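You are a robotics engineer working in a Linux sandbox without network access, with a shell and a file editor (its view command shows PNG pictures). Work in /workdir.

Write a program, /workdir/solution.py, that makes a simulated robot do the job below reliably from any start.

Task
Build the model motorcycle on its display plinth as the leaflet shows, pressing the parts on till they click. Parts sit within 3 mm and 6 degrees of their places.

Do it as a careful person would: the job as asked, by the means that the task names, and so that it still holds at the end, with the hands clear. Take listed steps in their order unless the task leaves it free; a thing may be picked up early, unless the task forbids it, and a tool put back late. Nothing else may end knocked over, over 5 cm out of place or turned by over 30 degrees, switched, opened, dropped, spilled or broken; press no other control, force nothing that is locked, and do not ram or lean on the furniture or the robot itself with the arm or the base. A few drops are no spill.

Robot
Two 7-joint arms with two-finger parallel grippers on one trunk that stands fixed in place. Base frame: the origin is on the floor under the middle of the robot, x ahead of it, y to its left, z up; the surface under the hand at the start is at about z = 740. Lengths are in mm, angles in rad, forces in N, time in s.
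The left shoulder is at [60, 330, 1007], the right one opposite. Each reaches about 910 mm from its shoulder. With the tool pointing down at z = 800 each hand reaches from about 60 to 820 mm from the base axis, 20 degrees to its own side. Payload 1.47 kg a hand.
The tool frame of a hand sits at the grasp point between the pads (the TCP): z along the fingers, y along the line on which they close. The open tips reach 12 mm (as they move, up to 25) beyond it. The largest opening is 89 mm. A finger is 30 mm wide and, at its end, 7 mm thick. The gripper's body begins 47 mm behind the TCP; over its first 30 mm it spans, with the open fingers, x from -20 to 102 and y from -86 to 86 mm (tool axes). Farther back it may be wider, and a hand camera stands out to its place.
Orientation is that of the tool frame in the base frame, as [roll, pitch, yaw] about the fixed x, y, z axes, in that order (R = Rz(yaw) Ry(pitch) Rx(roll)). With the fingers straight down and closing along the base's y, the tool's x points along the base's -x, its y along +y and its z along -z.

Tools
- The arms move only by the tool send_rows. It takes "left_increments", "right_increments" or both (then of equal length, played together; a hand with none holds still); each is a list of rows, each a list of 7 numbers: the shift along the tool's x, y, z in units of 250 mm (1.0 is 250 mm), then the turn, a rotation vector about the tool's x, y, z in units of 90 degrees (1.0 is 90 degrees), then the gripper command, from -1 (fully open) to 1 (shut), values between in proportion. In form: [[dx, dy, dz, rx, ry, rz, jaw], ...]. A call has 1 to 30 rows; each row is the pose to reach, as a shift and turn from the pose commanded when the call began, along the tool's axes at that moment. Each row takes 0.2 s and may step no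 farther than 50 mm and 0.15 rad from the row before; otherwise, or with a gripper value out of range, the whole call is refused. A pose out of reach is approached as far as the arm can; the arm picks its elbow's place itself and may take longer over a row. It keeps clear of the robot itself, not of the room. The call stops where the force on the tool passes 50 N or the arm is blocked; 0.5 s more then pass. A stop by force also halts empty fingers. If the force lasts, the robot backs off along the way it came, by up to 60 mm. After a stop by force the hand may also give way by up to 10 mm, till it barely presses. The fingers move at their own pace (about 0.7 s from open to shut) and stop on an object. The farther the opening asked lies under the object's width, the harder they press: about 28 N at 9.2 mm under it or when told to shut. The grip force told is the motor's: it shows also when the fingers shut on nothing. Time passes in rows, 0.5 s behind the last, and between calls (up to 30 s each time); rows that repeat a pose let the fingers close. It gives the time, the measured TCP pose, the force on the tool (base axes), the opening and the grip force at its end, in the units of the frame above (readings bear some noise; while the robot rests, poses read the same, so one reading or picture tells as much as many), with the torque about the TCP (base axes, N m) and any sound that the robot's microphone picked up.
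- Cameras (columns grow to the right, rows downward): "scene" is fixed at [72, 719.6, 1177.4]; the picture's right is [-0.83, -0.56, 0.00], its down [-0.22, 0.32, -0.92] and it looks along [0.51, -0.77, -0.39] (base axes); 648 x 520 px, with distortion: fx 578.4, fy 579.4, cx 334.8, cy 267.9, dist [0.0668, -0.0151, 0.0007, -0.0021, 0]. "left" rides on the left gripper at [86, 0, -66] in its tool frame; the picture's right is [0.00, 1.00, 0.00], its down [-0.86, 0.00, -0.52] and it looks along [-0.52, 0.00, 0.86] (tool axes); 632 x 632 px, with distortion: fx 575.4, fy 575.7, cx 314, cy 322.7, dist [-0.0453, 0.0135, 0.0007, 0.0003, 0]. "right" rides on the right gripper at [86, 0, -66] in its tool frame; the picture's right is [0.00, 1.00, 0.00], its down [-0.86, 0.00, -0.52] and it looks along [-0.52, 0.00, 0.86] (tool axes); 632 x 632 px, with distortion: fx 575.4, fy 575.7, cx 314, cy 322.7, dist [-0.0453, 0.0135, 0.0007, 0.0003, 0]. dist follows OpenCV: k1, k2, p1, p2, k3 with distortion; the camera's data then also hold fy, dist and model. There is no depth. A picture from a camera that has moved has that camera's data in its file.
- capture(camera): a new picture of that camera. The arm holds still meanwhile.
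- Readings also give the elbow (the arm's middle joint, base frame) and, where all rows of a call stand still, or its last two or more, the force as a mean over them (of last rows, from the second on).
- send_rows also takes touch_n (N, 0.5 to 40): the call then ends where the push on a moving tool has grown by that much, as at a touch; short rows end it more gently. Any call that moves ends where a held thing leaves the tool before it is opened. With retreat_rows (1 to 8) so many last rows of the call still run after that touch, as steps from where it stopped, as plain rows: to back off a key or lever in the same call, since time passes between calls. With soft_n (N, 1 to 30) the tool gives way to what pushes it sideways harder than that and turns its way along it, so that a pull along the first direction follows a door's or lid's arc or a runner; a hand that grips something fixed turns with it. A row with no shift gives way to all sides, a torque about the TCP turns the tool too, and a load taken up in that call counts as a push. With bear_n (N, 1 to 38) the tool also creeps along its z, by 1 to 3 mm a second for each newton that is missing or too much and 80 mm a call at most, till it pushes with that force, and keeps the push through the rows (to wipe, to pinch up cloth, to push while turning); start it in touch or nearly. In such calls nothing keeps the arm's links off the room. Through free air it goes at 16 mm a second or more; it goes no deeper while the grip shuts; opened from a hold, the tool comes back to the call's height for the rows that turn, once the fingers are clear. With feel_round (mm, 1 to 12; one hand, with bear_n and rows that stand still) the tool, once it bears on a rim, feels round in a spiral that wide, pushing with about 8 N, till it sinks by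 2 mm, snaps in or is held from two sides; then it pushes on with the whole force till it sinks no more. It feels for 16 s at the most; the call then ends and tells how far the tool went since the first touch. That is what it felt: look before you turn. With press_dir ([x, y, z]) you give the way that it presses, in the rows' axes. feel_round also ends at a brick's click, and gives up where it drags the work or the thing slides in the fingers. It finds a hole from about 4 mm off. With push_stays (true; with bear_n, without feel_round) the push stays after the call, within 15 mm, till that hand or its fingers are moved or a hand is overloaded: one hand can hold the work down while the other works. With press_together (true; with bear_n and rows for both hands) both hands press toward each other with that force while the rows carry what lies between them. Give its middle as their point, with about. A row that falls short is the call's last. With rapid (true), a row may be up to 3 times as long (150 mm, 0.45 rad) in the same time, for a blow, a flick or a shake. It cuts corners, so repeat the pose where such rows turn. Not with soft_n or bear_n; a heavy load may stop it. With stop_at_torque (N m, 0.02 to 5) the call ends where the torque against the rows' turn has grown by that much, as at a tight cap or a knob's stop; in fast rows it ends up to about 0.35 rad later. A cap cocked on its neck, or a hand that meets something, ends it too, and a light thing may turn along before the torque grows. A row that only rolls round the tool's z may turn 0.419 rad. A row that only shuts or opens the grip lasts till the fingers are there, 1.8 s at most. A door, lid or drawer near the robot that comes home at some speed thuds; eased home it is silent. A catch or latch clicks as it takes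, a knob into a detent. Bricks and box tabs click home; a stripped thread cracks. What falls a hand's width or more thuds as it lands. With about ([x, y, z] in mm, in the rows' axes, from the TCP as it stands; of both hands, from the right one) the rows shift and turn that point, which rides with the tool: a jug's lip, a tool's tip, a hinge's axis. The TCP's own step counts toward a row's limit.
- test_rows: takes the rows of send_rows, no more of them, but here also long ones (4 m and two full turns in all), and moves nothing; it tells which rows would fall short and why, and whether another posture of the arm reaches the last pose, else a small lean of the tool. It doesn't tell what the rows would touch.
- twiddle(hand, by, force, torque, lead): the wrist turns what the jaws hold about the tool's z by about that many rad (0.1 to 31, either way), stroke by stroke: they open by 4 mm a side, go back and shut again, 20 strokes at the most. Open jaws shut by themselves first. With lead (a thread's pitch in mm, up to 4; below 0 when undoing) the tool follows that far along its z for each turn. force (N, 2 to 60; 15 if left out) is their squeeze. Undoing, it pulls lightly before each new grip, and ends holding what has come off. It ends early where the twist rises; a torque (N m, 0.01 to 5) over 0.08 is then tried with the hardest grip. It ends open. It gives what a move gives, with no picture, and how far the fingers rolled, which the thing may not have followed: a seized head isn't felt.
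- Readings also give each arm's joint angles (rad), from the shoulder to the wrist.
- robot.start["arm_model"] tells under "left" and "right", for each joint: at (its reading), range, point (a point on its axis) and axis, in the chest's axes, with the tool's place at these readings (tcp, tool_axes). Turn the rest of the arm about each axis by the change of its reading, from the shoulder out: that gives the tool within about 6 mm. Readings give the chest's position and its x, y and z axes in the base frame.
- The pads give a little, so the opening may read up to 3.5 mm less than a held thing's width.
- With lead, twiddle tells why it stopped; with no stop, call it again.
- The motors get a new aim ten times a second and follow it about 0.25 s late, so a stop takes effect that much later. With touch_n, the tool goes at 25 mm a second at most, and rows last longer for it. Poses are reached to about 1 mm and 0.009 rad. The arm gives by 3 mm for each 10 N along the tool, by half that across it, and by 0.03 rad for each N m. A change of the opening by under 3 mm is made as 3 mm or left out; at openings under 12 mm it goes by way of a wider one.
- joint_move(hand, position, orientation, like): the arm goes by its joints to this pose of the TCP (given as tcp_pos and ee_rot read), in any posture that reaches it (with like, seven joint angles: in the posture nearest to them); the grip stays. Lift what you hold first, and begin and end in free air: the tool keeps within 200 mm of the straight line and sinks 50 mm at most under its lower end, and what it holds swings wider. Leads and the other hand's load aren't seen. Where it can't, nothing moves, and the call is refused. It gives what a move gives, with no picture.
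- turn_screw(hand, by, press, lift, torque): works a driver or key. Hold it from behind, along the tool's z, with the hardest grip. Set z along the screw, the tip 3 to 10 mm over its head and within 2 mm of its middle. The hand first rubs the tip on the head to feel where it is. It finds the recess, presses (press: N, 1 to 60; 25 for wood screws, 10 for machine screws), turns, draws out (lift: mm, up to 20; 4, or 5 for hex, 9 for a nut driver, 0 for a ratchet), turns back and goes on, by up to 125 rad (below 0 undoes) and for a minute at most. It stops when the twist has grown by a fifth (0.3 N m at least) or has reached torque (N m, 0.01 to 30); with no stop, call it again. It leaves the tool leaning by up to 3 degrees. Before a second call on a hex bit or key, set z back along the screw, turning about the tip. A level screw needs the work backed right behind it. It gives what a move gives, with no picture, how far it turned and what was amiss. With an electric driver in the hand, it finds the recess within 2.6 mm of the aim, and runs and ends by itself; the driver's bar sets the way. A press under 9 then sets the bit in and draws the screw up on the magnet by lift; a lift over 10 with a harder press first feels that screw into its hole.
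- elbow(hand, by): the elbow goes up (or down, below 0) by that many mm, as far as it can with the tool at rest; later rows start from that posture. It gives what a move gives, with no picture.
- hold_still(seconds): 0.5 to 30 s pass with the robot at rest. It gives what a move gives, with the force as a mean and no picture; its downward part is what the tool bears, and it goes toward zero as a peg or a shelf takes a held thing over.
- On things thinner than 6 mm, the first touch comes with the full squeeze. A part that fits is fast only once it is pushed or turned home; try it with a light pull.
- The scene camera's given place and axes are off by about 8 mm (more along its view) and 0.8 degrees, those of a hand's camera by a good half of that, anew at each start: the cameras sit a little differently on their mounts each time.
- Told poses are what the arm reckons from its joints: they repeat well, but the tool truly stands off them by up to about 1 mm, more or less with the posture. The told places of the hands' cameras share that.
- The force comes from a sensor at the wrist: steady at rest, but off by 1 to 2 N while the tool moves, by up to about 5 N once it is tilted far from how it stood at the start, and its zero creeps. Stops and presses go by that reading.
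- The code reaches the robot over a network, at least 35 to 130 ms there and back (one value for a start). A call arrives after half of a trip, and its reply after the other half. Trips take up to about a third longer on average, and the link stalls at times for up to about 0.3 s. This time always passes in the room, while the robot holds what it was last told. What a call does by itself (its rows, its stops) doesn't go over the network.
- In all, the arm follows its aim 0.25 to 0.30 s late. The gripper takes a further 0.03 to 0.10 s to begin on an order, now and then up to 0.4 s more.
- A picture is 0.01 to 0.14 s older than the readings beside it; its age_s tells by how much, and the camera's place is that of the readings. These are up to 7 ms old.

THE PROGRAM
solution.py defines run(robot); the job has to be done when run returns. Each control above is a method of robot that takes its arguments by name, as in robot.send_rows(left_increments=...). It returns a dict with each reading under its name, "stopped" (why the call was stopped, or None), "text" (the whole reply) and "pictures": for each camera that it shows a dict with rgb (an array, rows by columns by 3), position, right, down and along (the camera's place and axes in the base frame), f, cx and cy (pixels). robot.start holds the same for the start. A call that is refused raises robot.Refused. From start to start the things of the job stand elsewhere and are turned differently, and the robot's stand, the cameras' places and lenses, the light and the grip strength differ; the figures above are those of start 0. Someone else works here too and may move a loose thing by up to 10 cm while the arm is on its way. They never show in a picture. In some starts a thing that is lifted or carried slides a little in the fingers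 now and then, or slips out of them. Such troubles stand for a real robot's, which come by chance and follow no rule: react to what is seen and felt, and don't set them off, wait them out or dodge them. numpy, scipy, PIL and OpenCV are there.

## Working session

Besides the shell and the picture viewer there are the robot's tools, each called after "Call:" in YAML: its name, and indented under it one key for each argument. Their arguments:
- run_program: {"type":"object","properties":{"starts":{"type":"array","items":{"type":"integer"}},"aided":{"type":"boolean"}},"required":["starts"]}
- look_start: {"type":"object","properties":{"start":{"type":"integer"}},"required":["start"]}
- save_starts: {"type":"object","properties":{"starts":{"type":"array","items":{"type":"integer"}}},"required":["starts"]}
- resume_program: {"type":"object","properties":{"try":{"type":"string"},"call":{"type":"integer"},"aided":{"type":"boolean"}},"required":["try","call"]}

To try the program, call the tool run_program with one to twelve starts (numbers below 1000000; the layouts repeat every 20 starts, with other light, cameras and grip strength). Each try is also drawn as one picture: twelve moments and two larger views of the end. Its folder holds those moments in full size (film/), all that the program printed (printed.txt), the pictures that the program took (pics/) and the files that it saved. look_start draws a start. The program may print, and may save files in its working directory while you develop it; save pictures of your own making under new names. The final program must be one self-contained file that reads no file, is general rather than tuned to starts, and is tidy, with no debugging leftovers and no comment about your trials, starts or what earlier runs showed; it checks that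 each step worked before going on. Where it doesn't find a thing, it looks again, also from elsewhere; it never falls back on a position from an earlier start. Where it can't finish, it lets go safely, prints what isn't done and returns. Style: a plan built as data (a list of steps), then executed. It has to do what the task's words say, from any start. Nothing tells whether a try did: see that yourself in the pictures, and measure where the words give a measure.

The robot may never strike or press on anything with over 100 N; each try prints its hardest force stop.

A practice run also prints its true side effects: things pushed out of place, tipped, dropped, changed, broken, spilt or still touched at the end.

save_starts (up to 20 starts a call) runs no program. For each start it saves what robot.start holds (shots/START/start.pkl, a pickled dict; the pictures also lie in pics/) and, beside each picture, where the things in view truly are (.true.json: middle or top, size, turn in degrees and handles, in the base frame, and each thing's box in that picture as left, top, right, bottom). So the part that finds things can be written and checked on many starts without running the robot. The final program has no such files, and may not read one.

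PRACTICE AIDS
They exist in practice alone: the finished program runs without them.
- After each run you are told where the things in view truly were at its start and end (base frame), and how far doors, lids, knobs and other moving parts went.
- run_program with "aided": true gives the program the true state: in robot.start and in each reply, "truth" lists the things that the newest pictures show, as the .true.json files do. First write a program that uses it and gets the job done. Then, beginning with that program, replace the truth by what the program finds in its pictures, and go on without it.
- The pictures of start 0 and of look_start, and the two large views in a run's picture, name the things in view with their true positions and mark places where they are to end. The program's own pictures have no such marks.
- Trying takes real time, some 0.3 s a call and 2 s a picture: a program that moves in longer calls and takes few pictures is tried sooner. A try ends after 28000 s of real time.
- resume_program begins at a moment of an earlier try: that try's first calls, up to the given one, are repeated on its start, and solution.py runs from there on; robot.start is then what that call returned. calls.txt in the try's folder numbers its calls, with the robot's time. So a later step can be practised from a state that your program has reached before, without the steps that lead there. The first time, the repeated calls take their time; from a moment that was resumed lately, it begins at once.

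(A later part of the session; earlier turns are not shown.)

Call:
run_program:
  starts: [81,84,90,91,93,95,96,97,98]

```text
start 81: the program ran to its end; ended at 724 s after 565 calls; force stops 0; side effects: none; picture: runs/034_start81/film.png
truly, at the start (base frame, mm): wide wheel middle [598.0, 208.0, 799.0], turned -86.0 degrees; narrow wheel middle [643.0, -430.0, 799.0], turned -86.0 degrees; finned cylinder middle [464.0, -307.0, 765.0], turned -86.0 degrees; finned cylinder middle [402.0, -311.0, 765.0], turned -86.0 degrees; pillion pad middle [392.0, 154.0, 752.0], turned -86.0 degrees; leather pannier middle [322.0, 244.0, 764.0], turned -86.0 degrees; leather pannier middle [329.0, 150.0, 764.0], turned -86.0 degrees; main frame middle [430.0, -12.0, 796.0], turned -86.0 degrees; engine block middle [449.0, -218.0, 771.0], turned -86.0 degrees; twin exhaust middle [348.0, -38.0, 778.0], turned -86.0 degrees; frame backbone middle [499.0, -458.0, 785.0], turned -86.0 degrees; rear fender middle [483.0, 205.0, 776.0], turned -86.0 degrees; painted tank middle [362.0, -213.0, 760.0], turned -86.0 degrees; rider saddle middle [385.0, 253.0, 752.0], turned -86.0 degrees; front fork middle [572.0, -465.0, 807.0], turned -86.0 degrees; round headlamp middle [395.0, -397.0, 771.0], turned -86.0 degrees
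truly, at the end (base frame, mm): wide wheel middle [554.0, 20.0, 815.0], turned -86.0 degrees; narrow wheel middle [572.0, -252.0, 815.0], turned -86.0 degrees; finned cylinder middle [562.0, -103.0, 843.0], turned -71.0 degrees; finned cylinder middle [565.0, -147.0, 843.0], turned -83.0 degrees; pillion pad middle [553.0, 12.0, 883.0], turned -86.0 degrees; leather pannier middle [513.0, 22.0, 844.0], turned -86.0 degrees; leather pannier middle [593.0, 27.0, 844.0], turned -86.0 degrees; main frame middle [558.0, -86.0, 832.0], turned -86.0 degrees; engine block middle [563.0, -107.0, 812.0], turned -86.0 degrees; twin exhaust middle [530.0, -75.0, 818.0], turned -86.0 degrees; frame backbone middle [564.0, -126.0, 886.0], turned -86.0 degrees; rear fender middle [553.0, 19.0, 853.0], turned -86.0 degrees; painted tank middle [565.0, -137.0, 898.0], turned -86.0 degrees; rider saddle middle [558.0, -49.0, 871.0], turned -86.0 degrees; front fork middle [572.0, -240.0, 865.0], turned -86.0 degrees; round headlamp middle [572.0, -228.0, 903.0], turned -86.0 degrees
The motorcycle is built.

start 84: the program ran to its end; ended at 670 s after 550 calls; force stops 0; side effects: none; picture: runs/034_start84/film.png
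truly, at the start (base frame, mm): wide wheel middle [623.0, 313.0, 799.0], turned -84.0 degrees; narrow wheel middle [684.0, -324.0, 799.0], turned -84.0 degrees; finned cylinder middle [502.0, -206.0, 765.0], turned -84.0 degrees; finned cylinder middle [440.0, -212.0, 765.0], turned -84.0 degrees; pillion pad middle [417.0, 253.0, 752.0], turned -84.0 degrees; leather pannier middle [346.0, 342.0, 764.0], turned -84.0 degrees; leather pannier middle [355.0, 247.0, 764.0], turned -84.0 degrees; main frame middle [460.0, 88.0, 796.0], turned -84.0 degrees; engine block middle [484.0, -117.0, 771.0], turned -84.0 degrees; twin exhaust middle [379.0, 60.0, 778.0], turned -84.0 degrees; frame backbone middle [542.0, -355.0, 785.0], turned -84.0 degrees; rear fender middle [508.0, 306.0, 776.0], turned -84.0 degrees; painted tank middle [398.0, -114.0, 760.0], turned -84.0 degrees; rider saddle middle [408.0, 352.0, 752.0], turned -84.0 degrees; front fork middle [614.0, -361.0, 807.0], turned -84.0 degrees; round headlamp middle [435.0, -297.0, 771.0], turned -84.0 degrees
truly, at the end (base frame, mm): wide wheel middle [583.0, 124.0, 815.0], turned -85.0 degrees; narrow wheel middle [609.0, -148.0, 815.0], turned -85.0 degrees; finned cylinder middle [594.0, 0.0, 843.0], turned -84.0 degrees; finned cylinder middle [599.0, -44.0, 843.0], turned -88.0 degrees; pillion pad middle [584.0, 115.0, 883.0], turned -85.0 degrees; leather pannier middle [543.0, 124.0, 844.0], turned -84.0 degrees; leather pannier middle [622.0, 131.0, 844.0], turned -84.0 degrees; main frame middle [590.0, 17.0, 832.0], turned -85.0 degrees; engine block middle [596.0, -4.0, 812.0], turned -84.0 degrees; twin exhaust middle [562.0, 28.0, 818.0], turned -85.0 degrees; frame backbone middle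 [597.0, -23.0, 886.0], turned -85.0 degrees; rear fender middle [583.0, 122.0, 853.0], turned -84.0 degrees; painted tank middle [598.0, -34.0, 898.0], turned -84.0 degrees; rider saddle middle [589.0, 54.0, 871.0], turned -86.0 degrees; front fork middle [607.0, -137.0, 865.0], turned -85.0 degrees; round headlamp middle [606.0, -124.0, 903.0], turned -85.0 degrees
The motorcycle is built.

start 90: the program ran to its end; ended at 757 s after 573 calls; force stops 0; side effects: none; picture: runs/034_start90/film.png
truly, at the start (base frame, mm): wide wheel middle [638.0, 204.0, 799.0], turned -89.0 degrees; narrow wheel middle [653.0, -436.0, 799.0], turned -89.0 degrees; finned cylinder middle [480.0, -305.0, 765.0], turned -89.0 degrees; finned cylinder middle [418.0, -306.0, 765.0], turned -89.0 degrees; pillion pad middle [429.0, 159.0, 752.0], turned -89.0 degrees; leather pannier middle [364.0, 253.0, 764.0], turned -89.0 degrees; leather pannier middle [366.0, 158.0, 764.0], turned -89.0 degrees; main frame middle [460.0, -9.0, 796.0], turned -89.0 degrees; engine block middle [469.0, -215.0, 771.0], turned -89.0 degrees; twin exhaust middle [377.0, -31.0, 778.0], turned -89.0 degrees; frame backbone middle [508.0, -457.0, 785.0], turned -89.0 degrees; rear fender middle [523.0, 205.0, 776.0], turned -89.0 degrees; painted tank middle [382.0, -206.0, 760.0], turned -89.0 degrees; rider saddle middle [426.0, 258.0, 752.0], turned -89.0 degrees; front fork middle [580.0, -468.0, 807.0], turned -89.0 degrees; round headlamp middle [407.0, -391.0, 771.0], turned -89.0 degrees
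truly, at the end (base frame, mm): wide wheel middle [585.0, 17.0, 815.0], turned -88.0 degrees; narrow wheel middle [591.0, -254.0, 815.0], turned -89.0 degrees; finned cylinder middle [587.0, -106.0, 843.0], turned -89.0 degrees; finned cylinder middle [589.0, -151.0, 843.0], turned -92.0 degrees; pillion pad middle [585.0, 9.0, 883.0], turned -89.0 degrees; leather pannier middle [545.0, 20.0, 844.0], turned -89.0 degrees; leather pannier middle [625.0, 22.0, 844.0], turned -89.0 degrees; main frame middle [584.0, -89.0, 832.0], turned -89.0 degrees; engine block middle [589.0, -111.0, 812.0], turned -89.0 degrees; twin exhaust middle [557.0, -77.0, 818.0], turned -88.0 degrees; frame backbone middle [588.0, -129.0, 886.0], turned -89.0 degrees; rear fender middle [585.0, 15.0, 853.0], turned -89.0 degrees; painted tank middle [588.0, -141.0, 898.0], turned -89.0 degrees; rider saddle middle [586.0, -53.0, 871.0], turned -88.0 degrees; front fork middle [590.0, -244.0, 865.0], turned -89.0 degrees; pullback handlebar middle [589.0, -190.0, 941.0], turned -89.0 degrees
The motorcycle is built.

start 91: the program ran to its end; ended at 631 s after 523 calls; force stops 0; side effects: none; picture: runs/034_start91/film.png
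truly, at the start (base frame, mm): wide wheel middle [537.0, 342.0, 799.0], turned -89.0 degrees; narrow wheel middle [547.0, -298.0, 799.0], turned -89.0 degrees; finned cylinder middle [375.0, -166.0, 765.0], turned -89.0 degrees; finned cylinder middle [313.0, -167.0, 765.0], turned -89.0 degrees; pillion pad middle [327.0, 299.0, 752.0], turned -89.0 degrees; leather pannier middle [263.0, 392.0, 764.0], turned -89.0 degrees; leather pannier middle [264.0, 297.0, 764.0], turned -89.0 degrees; main frame middle [357.0, 131.0, 796.0], turned -89.0 degrees; engine block middle [365.0, -76.0, 771.0], turned -89.0 degrees; twin exhaust middle [274.0, 109.0, 778.0], turned -89.0 degrees; frame backbone middle [403.0, -318.0, 785.0], turned -89.0 degrees; rear fender middle [422.0, 344.0, 776.0], turned -89.0 degrees; painted tank middle [278.0, -66.0, 760.0], turned -89.0 degrees; rider saddle middle [326.0, 398.0, 752.0], turned -89.0 degrees; front fork middle [475.0, -329.0, 807.0], turned -89.0 degrees; round headlamp middle [301.0, -252.0, 771.0], turned -89.0 degrees
truly, at the end (base frame, mm): wide wheel middle [482.0, 156.0, 815.0], turned -89.0 degrees; narrow wheel middle [486.0, -116.0, 815.0], turned -89.0 degrees; finned cylinder middle [484.0, 33.0, 843.0], turned -89.0 degrees; finned cylinder middle [485.0, -12.0, 843.0], turned -86.0 degrees; pillion pad middle [482.0, 148.0, 883.0], turned -89.0 degrees; leather pannier middle [442.0, 160.0, 844.0], turned -89.0 degrees; leather pannier middle [522.0, 161.0, 844.0], turned -89.0 degrees; main frame middle [481.0, 50.0, 832.0], turned -89.0 degrees; engine block middle [485.0, 28.0, 812.0], turned -89.0 degrees; twin exhaust middle [454.0, 62.0, 818.0], turned -90.0 degrees; frame backbone middle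 [484.0, 10.0, 886.0], turned -89.0 degrees; rear fender middle [482.0, 154.0, 853.0], turned -89.0 degrees; painted tank middle [484.0, -2.0, 898.0], turned -89.0 degrees; rider saddle middle [483.0, 86.0, 871.0], turned -89.0 degrees; front fork middle [485.0, -105.0, 865.0], turned -90.0 degrees; round headlamp middle [486.0, -92.0, 903.0], turned -92.0 degrees
The motorcycle is built.

start 93: the program ran to its end; ended at 625 s after 525 calls; force stops 0; side effects: none; picture: runs/034_start93/film.png
truly, at the start (base frame, mm): wide wheel middle [642.0, 317.0, 799.0], turned -83.0 degrees; narrow wheel middle [717.0, -319.0, 799.0], turned -83.0 degrees; finned cylinder middle [532.0, -205.0, 765.0], turned -83.0 degrees; finned cylinder middle [471.0, -212.0, 765.0], turned -83.0 degrees; pillion pad middle [438.0, 252.0, 752.0], turned -83.0 degrees; leather pannier middle [364.0, 339.0, 764.0], turned -83.0 degrees; leather pannier middle [375.0, 245.0, 764.0], turned -83.0 degrees; main frame middle [484.0, 88.0, 796.0], turned -83.0 degrees; engine block middle [513.0, -117.0, 771.0], turned -83.0 degrees; twin exhaust middle [404.0, 58.0, 778.0], turned -83.0 degrees; frame backbone middle [575.0, -354.0, 785.0], turned -83.0 degrees; rear fender middle [527.0, 307.0, 776.0], turned -83.0 degrees; painted tank middle [426.0, -116.0, 760.0], turned -83.0 degrees; rider saddle middle [426.0, 350.0, 752.0], turned -83.0 degrees; front fork middle [648.0, -358.0, 807.0], turned -83.0 degrees; round headlamp middle [468.0, -298.0, 771.0], turned -83.0 degrees
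truly, at the end (base frame, mm): wide wheel middle [605.0, 125.0, 815.0], turned -83.0 degrees; narrow wheel middle [637.0, -144.0, 815.0], turned -83.0 degrees; finned cylinder middle [620.0, 3.0, 843.0], turned -66.0 degrees; finned cylinder middle [625.0, -42.0, 843.0], turned -87.0 degrees; pillion pad middle [606.0, 117.0, 883.0], turned -83.0 degrees; leather pannier middle [565.0, 125.0, 844.0], turned -83.0 degrees; leather pannier middle [644.0, 134.0, 844.0], turned -83.0 degrees; main frame middle [615.0, 20.0, 832.0], turned -83.0 degrees; engine block middle [621.0, -2.0, 812.0], turned -83.0 degrees; twin exhaust middle [587.0, 29.0, 818.0], turned -83.0 degrees; frame backbone middle [623.0, -20.0, 886.0], turned -83.0 degrees; rear fender middle [605.0, 124.0, 853.0], turned -83.0 degrees; painted tank middle [624.0, -32.0, 898.0], turned -84.0 degrees; rider saddle middle [613.0, 56.0, 871.0], turned -83.0 degrees; front fork middle [636.0, -134.0, 865.0], turned -83.0 degrees; round headlamp middle [635.0, -122.0, 903.0], turned -83.0 degrees
The motorcycle is built.

start 95: the program ran to its end; ended at 723 s after 585 calls; force stops 0; side effects: none; picture: runs/034_start95/film.png
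truly, at the start (base frame, mm): wide wheel middle [648.0, 306.0, 799.0], turned -86.0 degrees; narrow wheel middle [689.0, -333.0, 799.0], turned -86.0 degrees; finned cylinder middle [511.0, -209.0, 765.0], turned -86.0 degrees; finned cylinder middle [449.0, -213.0, 765.0], turned -86.0 degrees; pillion pad middle [441.0, 252.0, 752.0], turned -86.0 degrees; leather pannier middle [372.0, 343.0, 764.0], turned -86.0 degrees; leather pannier middle [378.0, 248.0, 764.0], turned -86.0 degrees; main frame middle [479.0, 86.0, 796.0], turned -86.0 degrees; engine block middle [496.0, -120.0, 771.0], turned -86.0 degrees; twin exhaust middle [397.0, 60.0, 778.0], turned -86.0 degrees; frame backbone middle [546.0, -360.0, 785.0], turned -86.0 degrees; rear fender middle [533.0, 302.0, 776.0], turned -86.0 degrees; painted tank middle [409.0, -115.0, 760.0], turned -86.0 degrees; rider saddle middle [434.0, 351.0, 752.0], turned -86.0 degrees; front fork middle [618.0, -368.0, 807.0], turned -86.0 degrees; round headlamp middle [441.0, -299.0, 771.0], turned -86.0 degrees
truly, at the end (base frame, mm): wide wheel middle [602.0, 116.0, 815.0], turned -86.0 degrees; narrow wheel middle [619.0, -155.0, 815.0], turned -86.0 degrees; finned cylinder middle [610.0, -7.0, 843.0], turned -72.0 degrees; finned cylinder middle [612.0, -52.0, 843.0], turned -83.0 degrees; pillion pad middle [602.0, 107.0, 883.0], turned -87.0 degrees; leather pannier middle [561.0, 118.0, 844.0], turned -86.0 degrees; leather pannier middle [641.0, 123.0, 844.0], turned -86.0 degrees; main frame middle [606.0, 10.0, 832.0], turned -86.0 degrees; engine block middle [611.0, -11.0, 812.0], turned -86.0 degrees; twin exhaust middle [578.0, 21.0, 818.0], turned -86.0 degrees; frame backbone middle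 [611.0, -30.0, 885.0], turned -86.0 degrees; rear fender middle [602.0, 114.0, 853.0], turned -86.0 degrees; painted tank middle [612.0, -41.0, 898.0], turned -86.0 degrees; rider saddle middle [606.0, 46.0, 871.0], turned -86.0 degrees; front fork middle [619.0, -144.0, 865.0], turned -86.0 degrees; pullback handlebar middle [615.0, -90.0, 941.0], turned -86.0 degrees
The motorcycle is built.

start 96: the program ran to its end; ended at 666 s after 537 calls; force stops 0; side effects: none; picture: runs/034_start96/film.png
truly, at the start (base frame, mm): wide wheel middle [585.0, 303.0, 799.0], turned -93.0 degrees; narrow wheel middle [549.0, -336.0, 799.0], turned -93.0 degrees; finned cylinder middle [387.0, -191.0, 765.0], turned -93.0 degrees; finned cylinder middle [325.0, -188.0, 765.0], turned -93.0 degrees; pillion pad middle [373.0, 275.0, 752.0], turned -93.0 degrees; leather pannier middle [316.0, 374.0, 764.0], turned -93.0 degrees; leather pannier middle [311.0, 279.0, 764.0], turned -93.0 degrees; main frame middle [391.0, 106.0, 796.0], turned -93.0 degrees; engine block middle [383.0, -101.0, 771.0], turned -93.0 degrees; twin exhaust middle [306.0, 91.0, 778.0], turned -93.0 degrees; frame backbone middle [403.0, -345.0, 785.0], turned -93.0 degrees; rear fender middle [471.0, 314.0, 776.0], turned -93.0 degrees; painted tank middle [298.0, -85.0, 760.0], turned -93.0 degrees; rider saddle middle [379.0, 374.0, 752.0], turned -93.0 degrees; front fork middle [474.0, -361.0, 807.0], turned -93.0 degrees; round headlamp middle [307.0, -271.0, 771.0], turned -93.0 degrees
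truly, at the end (base frame, mm): wide wheel middle [516.0, 122.0, 815.0], turned -94.0 degrees; narrow wheel middle [499.0, -149.0, 815.0], turned -94.0 degrees; finned cylinder middle [509.0, -1.0, 843.0], turned -93.0 degrees; finned cylinder middle [506.0, -46.0, 843.0], turned -97.0 degrees; pillion pad middle [516.0, 114.0, 883.0], turned -93.0 degrees; leather pannier middle [476.0, 129.0, 844.0], turned -93.0 degrees; leather pannier middle [556.0, 124.0, 844.0], turned -93.0 degrees; main frame middle [507.0, 16.0, 832.0], turned -93.0 degrees; engine block middle [510.0, -6.0, 812.0], turned -93.0 degrees; twin exhaust middle [481.0, 31.0, 818.0], turned -94.0 degrees; frame backbone middle [508.0, -24.0, 886.0], turned -93.0 degrees; rear fender middle [516.0, 120.0, 853.0], turned -93.0 degrees; painted tank middle [507.0, -35.0, 898.0], turned -93.0 degrees; rider saddle middle [512.0, 52.0, 871.0], turned -93.0 degrees; front fork middle [501.0, -138.0, 865.0], turned -93.0 degrees; round headlamp middle [502.0, -126.0, 903.0], turned -94.0 degrees
The motorcycle is built.

start 97: the program ran to its end; ended at 660 s after 535 calls; force stops 0; side effects: none; picture: runs/034_start97/film.png
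truly, at the start (base frame, mm): wide wheel middle [610.0, 294.0, 799.0], turned -88.0 degrees; narrow wheel middle [630.0, -346.0, 799.0], turned -88.0 degrees; finned cylinder middle [456.0, -216.0, 765.0], turned -88.0 degrees; finned cylinder middle [394.0, -218.0, 765.0], turned -88.0 degrees; pillion pad middle [401.0, 247.0, 752.0], turned -88.0 degrees; leather pannier middle [335.0, 340.0, 764.0], turned -88.0 degrees; leather pannier middle [338.0, 245.0, 764.0], turned -88.0 degrees; main frame middle [434.0, 80.0, 796.0], turned -88.0 degrees; engine block middle [444.0, -127.0, 771.0], turned -88.0 degrees; twin exhaust middle [351.0, 57.0, 778.0], turned -88.0 degrees; frame backbone middle [486.0, -368.0, 785.0], turned -88.0 degrees; rear fender middle [495.0, 294.0, 776.0], turned -88.0 degrees; painted tank middle [358.0, -118.0, 760.0], turned -88.0 degrees; rider saddle middle [398.0, 346.0, 752.0], turned -88.0 degrees; front fork middle [558.0, -378.0, 807.0], turned -88.0 degrees; round headlamp middle [384.0, -303.0, 771.0], turned -88.0 degrees
truly, at the end (base frame, mm): wide wheel middle [557.0, 108.0, 815.0], turned -88.0 degrees; narrow wheel middle [566.0, -164.0, 815.0], turned -89.0 degrees; finned cylinder middle [561.0, -16.0, 843.0], turned -88.0 degrees; finned cylinder middle [563.0, -60.0, 843.0], turned -85.0 degrees; pillion pad middle [558.0, 99.0, 883.0], turned -88.0 degrees; leather pannier middle [517.0, 111.0, 844.0], turned -88.0 degrees; leather pannier middle [597.0, 113.0, 844.0], turned -88.0 degrees; main frame middle [558.0, 2.0, 832.0], turned -88.0 degrees; engine block middle [563.0, -20.0, 812.0], turned -88.0 degrees; twin exhaust middle [531.0, 14.0, 818.0], turned -88.0 degrees; frame backbone middle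 [562.0, -39.0, 886.0], turned -88.0 degrees; rear fender middle [558.0, 106.0, 853.0], turned -88.0 degrees; painted tank middle [562.0, -50.0, 898.0], turned -88.0 degrees; rider saddle middle [560.0, 38.0, 871.0], turned -89.0 degrees; front fork middle [566.0, -153.0, 865.0], turned -89.0 degrees; round headlamp middle [565.0, -141.0, 903.0], turned -89.0 degrees
The motorcycle is built.

start 98: the program ran to its end; ended at 1223 s after 822 calls; force stops 0; side effects: none; picture: runs/034_start98/film.png
truly, at the start (base frame, mm): wide wheel middle [644.0, 295.0, 799.0], turned -85.0 degrees; narrow wheel middle [697.0, -343.0, 799.0], turned -85.0 degrees; finned cylinder middle [517.0, -223.0, 765.0], turned -85.0 degrees; finned cylinder middle [455.0, -228.0, 765.0], turned -85.0 degrees; pillion pad middle [438.0, 237.0, 752.0], turned -85.0 degrees; leather pannier middle [367.0, 327.0, 764.0], turned -85.0 degrees; leather pannier middle [375.0, 232.0, 764.0], turned -85.0 degrees; main frame middle [479.0, 72.0, 796.0], turned -85.0 degrees; engine block middle [500.0, -134.0, 771.0], turned -85.0 degrees; twin exhaust middle [397.0, 45.0, 778.0], turned -85.0 degrees; frame backbone middle [554.0, -373.0, 785.0], turned -85.0 degrees; rear fender middle [529.0, 289.0, 776.0], turned -85.0 degrees; painted tank middle [414.0, -130.0, 760.0], turned -85.0 degrees; rider saddle middle [429.0, 336.0, 752.0], turned -85.0 degrees; front fork middle [627.0, -379.0, 807.0], turned -85.0 degrees; round headlamp middle [449.0, -314.0, 771.0], turned -85.0 degrees
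truly, at the end (base frame, mm): wide wheel middle [598.0, 104.0, 815.0], turned -84.0 degrees; narrow wheel middle [624.0, -167.0, 815.0], turned -85.0 degrees; finned cylinder middle [609.0, -19.0, 843.0], turned -86.0 degrees; finned cylinder middle [614.0, -64.0, 843.0], turned -87.0 degrees; pillion pad middle [438.0, 237.0, 752.0], turned -85.0 degrees; leather pannier middle [367.0, 326.0, 764.0], turned -85.0 degrees; leather pannier middle [375.0, 232.0, 764.0], turned -85.0 degrees; main frame middle [605.0, -2.0, 832.0], turned -84.0 degrees; engine block middle [611.0, -24.0, 812.0], turned -85.0 degrees; twin exhaust middle [577.0, 8.0, 818.0], turned -84.0 degrees; frame backbone middle [612.0, -42.0, 885.0], turned -84.0 degrees; rear fender middle [597.0, 102.0, 853.0], turned -85.0 degrees; painted tank middle [613.0, -54.0, 898.0], turned -84.0 degrees; rider saddle middle [604.0, 34.0, 871.0], turned -84.0 degrees; front fork middle [623.0, -156.0, 865.0], turned -85.0 degrees; pullback handlebar middle [617.0, -101.0, 942.0], turned -85.0 degrees
Not done: the handlebar is nowhere to be seen; the handlebar is not on; the right pannier is not on; the left pannier is not on; the pillion pad is not on
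```

```bash
cd /workdir; ls runs | tail -20; wc -l src/*.py; cat dev/ev.sh; N=60 W=200 dev/ev.sh runs/034_start98
```

```text
028_start52
029_start46
030_start46
031_start46
032_start48
032_start62
032_start65
032_start67
032_start69
032_start79
033_start65
034_start81
034_start84
034_start90
034_start91
034_start93
034_start95
034_start96
034_start97
034_start98
  290 src/a_geom.py
  112 src/b_models.py
   90 src/c_view.py
  208 src/d_hand.py
  240 src/e_scene.py
   91 src/f_plan.py
  226 src/g_job.py
  500 src/h_job.py
 1757 total
#!/bin/bash
# notable events of runs
for d in "$@"; do echo "=== $d"; grep -a "TROUBLE\|swing\|handover\|recognise\|slid?\|pop\|offered\|call .*stopped\|thud\|NOTE\|put down\|END" $d/log.txt | grep -av "slid? [0-9.]* \(1\.0\|0\.9\)" | cut -c1-${W:-190} | head -${N:-30}; done
=== runs/034_start98
61 74s TROUBLE the frame is not where it seemed to be
72 87s recognise frame 140 False 616 0.87 [-171.31 -157.75   49.96] [-0. -0.  1.]
85 103s recognise frame 14 False 616 0.88 [-171.29 -157.77   50.06] [-0.  0.  1.]
330 389s swing right [ 320.12   60.1   162.91 -180.      0.11    0.  ] False
483 597s TROUBLE the handlebar has not clicked
494 608s recognise handlebar 140 False 235 0 [ 70.04   2.37 195.32] [ 0. -0.  1.]
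494 608s recognise handlebar 140 True 5512 0.37 [ 58.69 116.44  45.76] [ 0.58 -0.56  0.59]
518 646s recognise handlebar 140 False 235 0 [ 58.69 116.44  45.76] [ 0.58 -0.56  0.59]
528 658s recognise handlebar 140 False 235 0 [ 58.69 116.44  45.76] [ 0.58 -0.56  0.59]
538 670s recognise handlebar 140 False 235 0.32 [ -21.02 -320.62   11.85] [ 0.32 -0.06  0.94]
557 687s recognise handlebar 140 False 235 0.45 [ 98.71 -40.19  25.33] [-0.03 -0.14 -0.99]
566 696s recognise handlebar 14 False 235 0 [ 98.71 -40.19  25.33] [-0.03 -0.14 -0.99]
566 696s recognise handlebar 14 True 5512 0.47 [105.69 -24.6  183.65] [0.21 0.25 0.94]
581 734s recognise handlebar 140 False 235 0 [105.69 -24.6  183.65] [0.21 0.25 0.94]
590 745s recognise handlebar 140 False 235 0.51 [-108.11  -38.18   23.26] [ 0.01 -0.   -1.  ]
599 754s recognise handlebar 14 False 235 0 [-108.11  -38.18   23.26] [ 0.01 -0.   -1.  ]
599 754s recognise handlebar 14 True 5512 0.36 [-89.61 -23.02 112.94] [ 0.33 -0.57 -0.76]
623 795s recognise handlebar 140 False 235 0 [-89.61 -23.02 112.94] [ 0.33 -0.57 -0.76]
632 805s recognise handlebar 140 False 235 0.29 [ 613.54 -254.33   15.3 ] [ 0.07 -0.03  1.  ]
645 819s recognise handlebar 140 False 235 0.02 [-339.45  -90.06   24.97] [-0.    0.01 -1.  ]
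654 829s recognise handlebar 140 False 235 0.23 [-621.2   -38.53   27.42] [-0.17 -0.17 -0.97]
675 843s recognise handlebar 140 True 5512 0 [-621.2   -38.53   27.42] [-0.17 -0.17 -0.97]
688 884s recognise handlebar 140 True 5512 0 [-621.2   -38.53   27.42] [-0.17 -0.17 -0.97]
697 924s recognise handlebar 140 True 5512 0 [-621.2   -38.53   27.42] [-0.17 -0.17 -0.97]
706 962s recognise handlebar 140 True 5512 0 [-621.2   -38.53   27.42] [-0.17 -0.17 -0.97]
717 1003s recognise handlebar 140 True 5512 0 [-621.2   -38.53   27.42] [-0.17 -0.17 -0.97]
727 1041s recognise handlebar 140 True 5512 0.34 [-118.42 -310.51   21.73] [-0.06 -0.    1.  ]
756 1084s recognise handlebar 140 True 5512 0.42 [459.57 138.02  53.25] [-0.3   0.49  0.82]
786 1124s recognise handlebar 14 False 235 0.39 [444.27 125.36  18.91] [-0.08  0.01  1.  ]
786 1124s recognise handlebar 14 True 5512 0.42 [459.04 141.63  23.54] [-0.17 -0.29  0.94]
795 1152s recognise handlebar 140 True 5512 0.27 [ 614.86 -211.36   21.78] [-0.83  0.36  0.43]
813 1185s recognise handlebar 140 True 5512 0.21 [-340.17  152.15   97.54] [ 0.73  0.68 -0.02]
822 1222s recognise handlebar 140 True 5512 0.16 [-609.28  -37.78   20.31] [-0.91  0.3   0.28]
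822 1222s END ['snap', 'snap', 'snap', 'snap', 'snap', 'snap', 'snap', 'snap', 'snap'] 0 ['the handlebar is nowhere to be seen', 'the handlebar is not on', 'the right pannier is not on', 'the left pan
```

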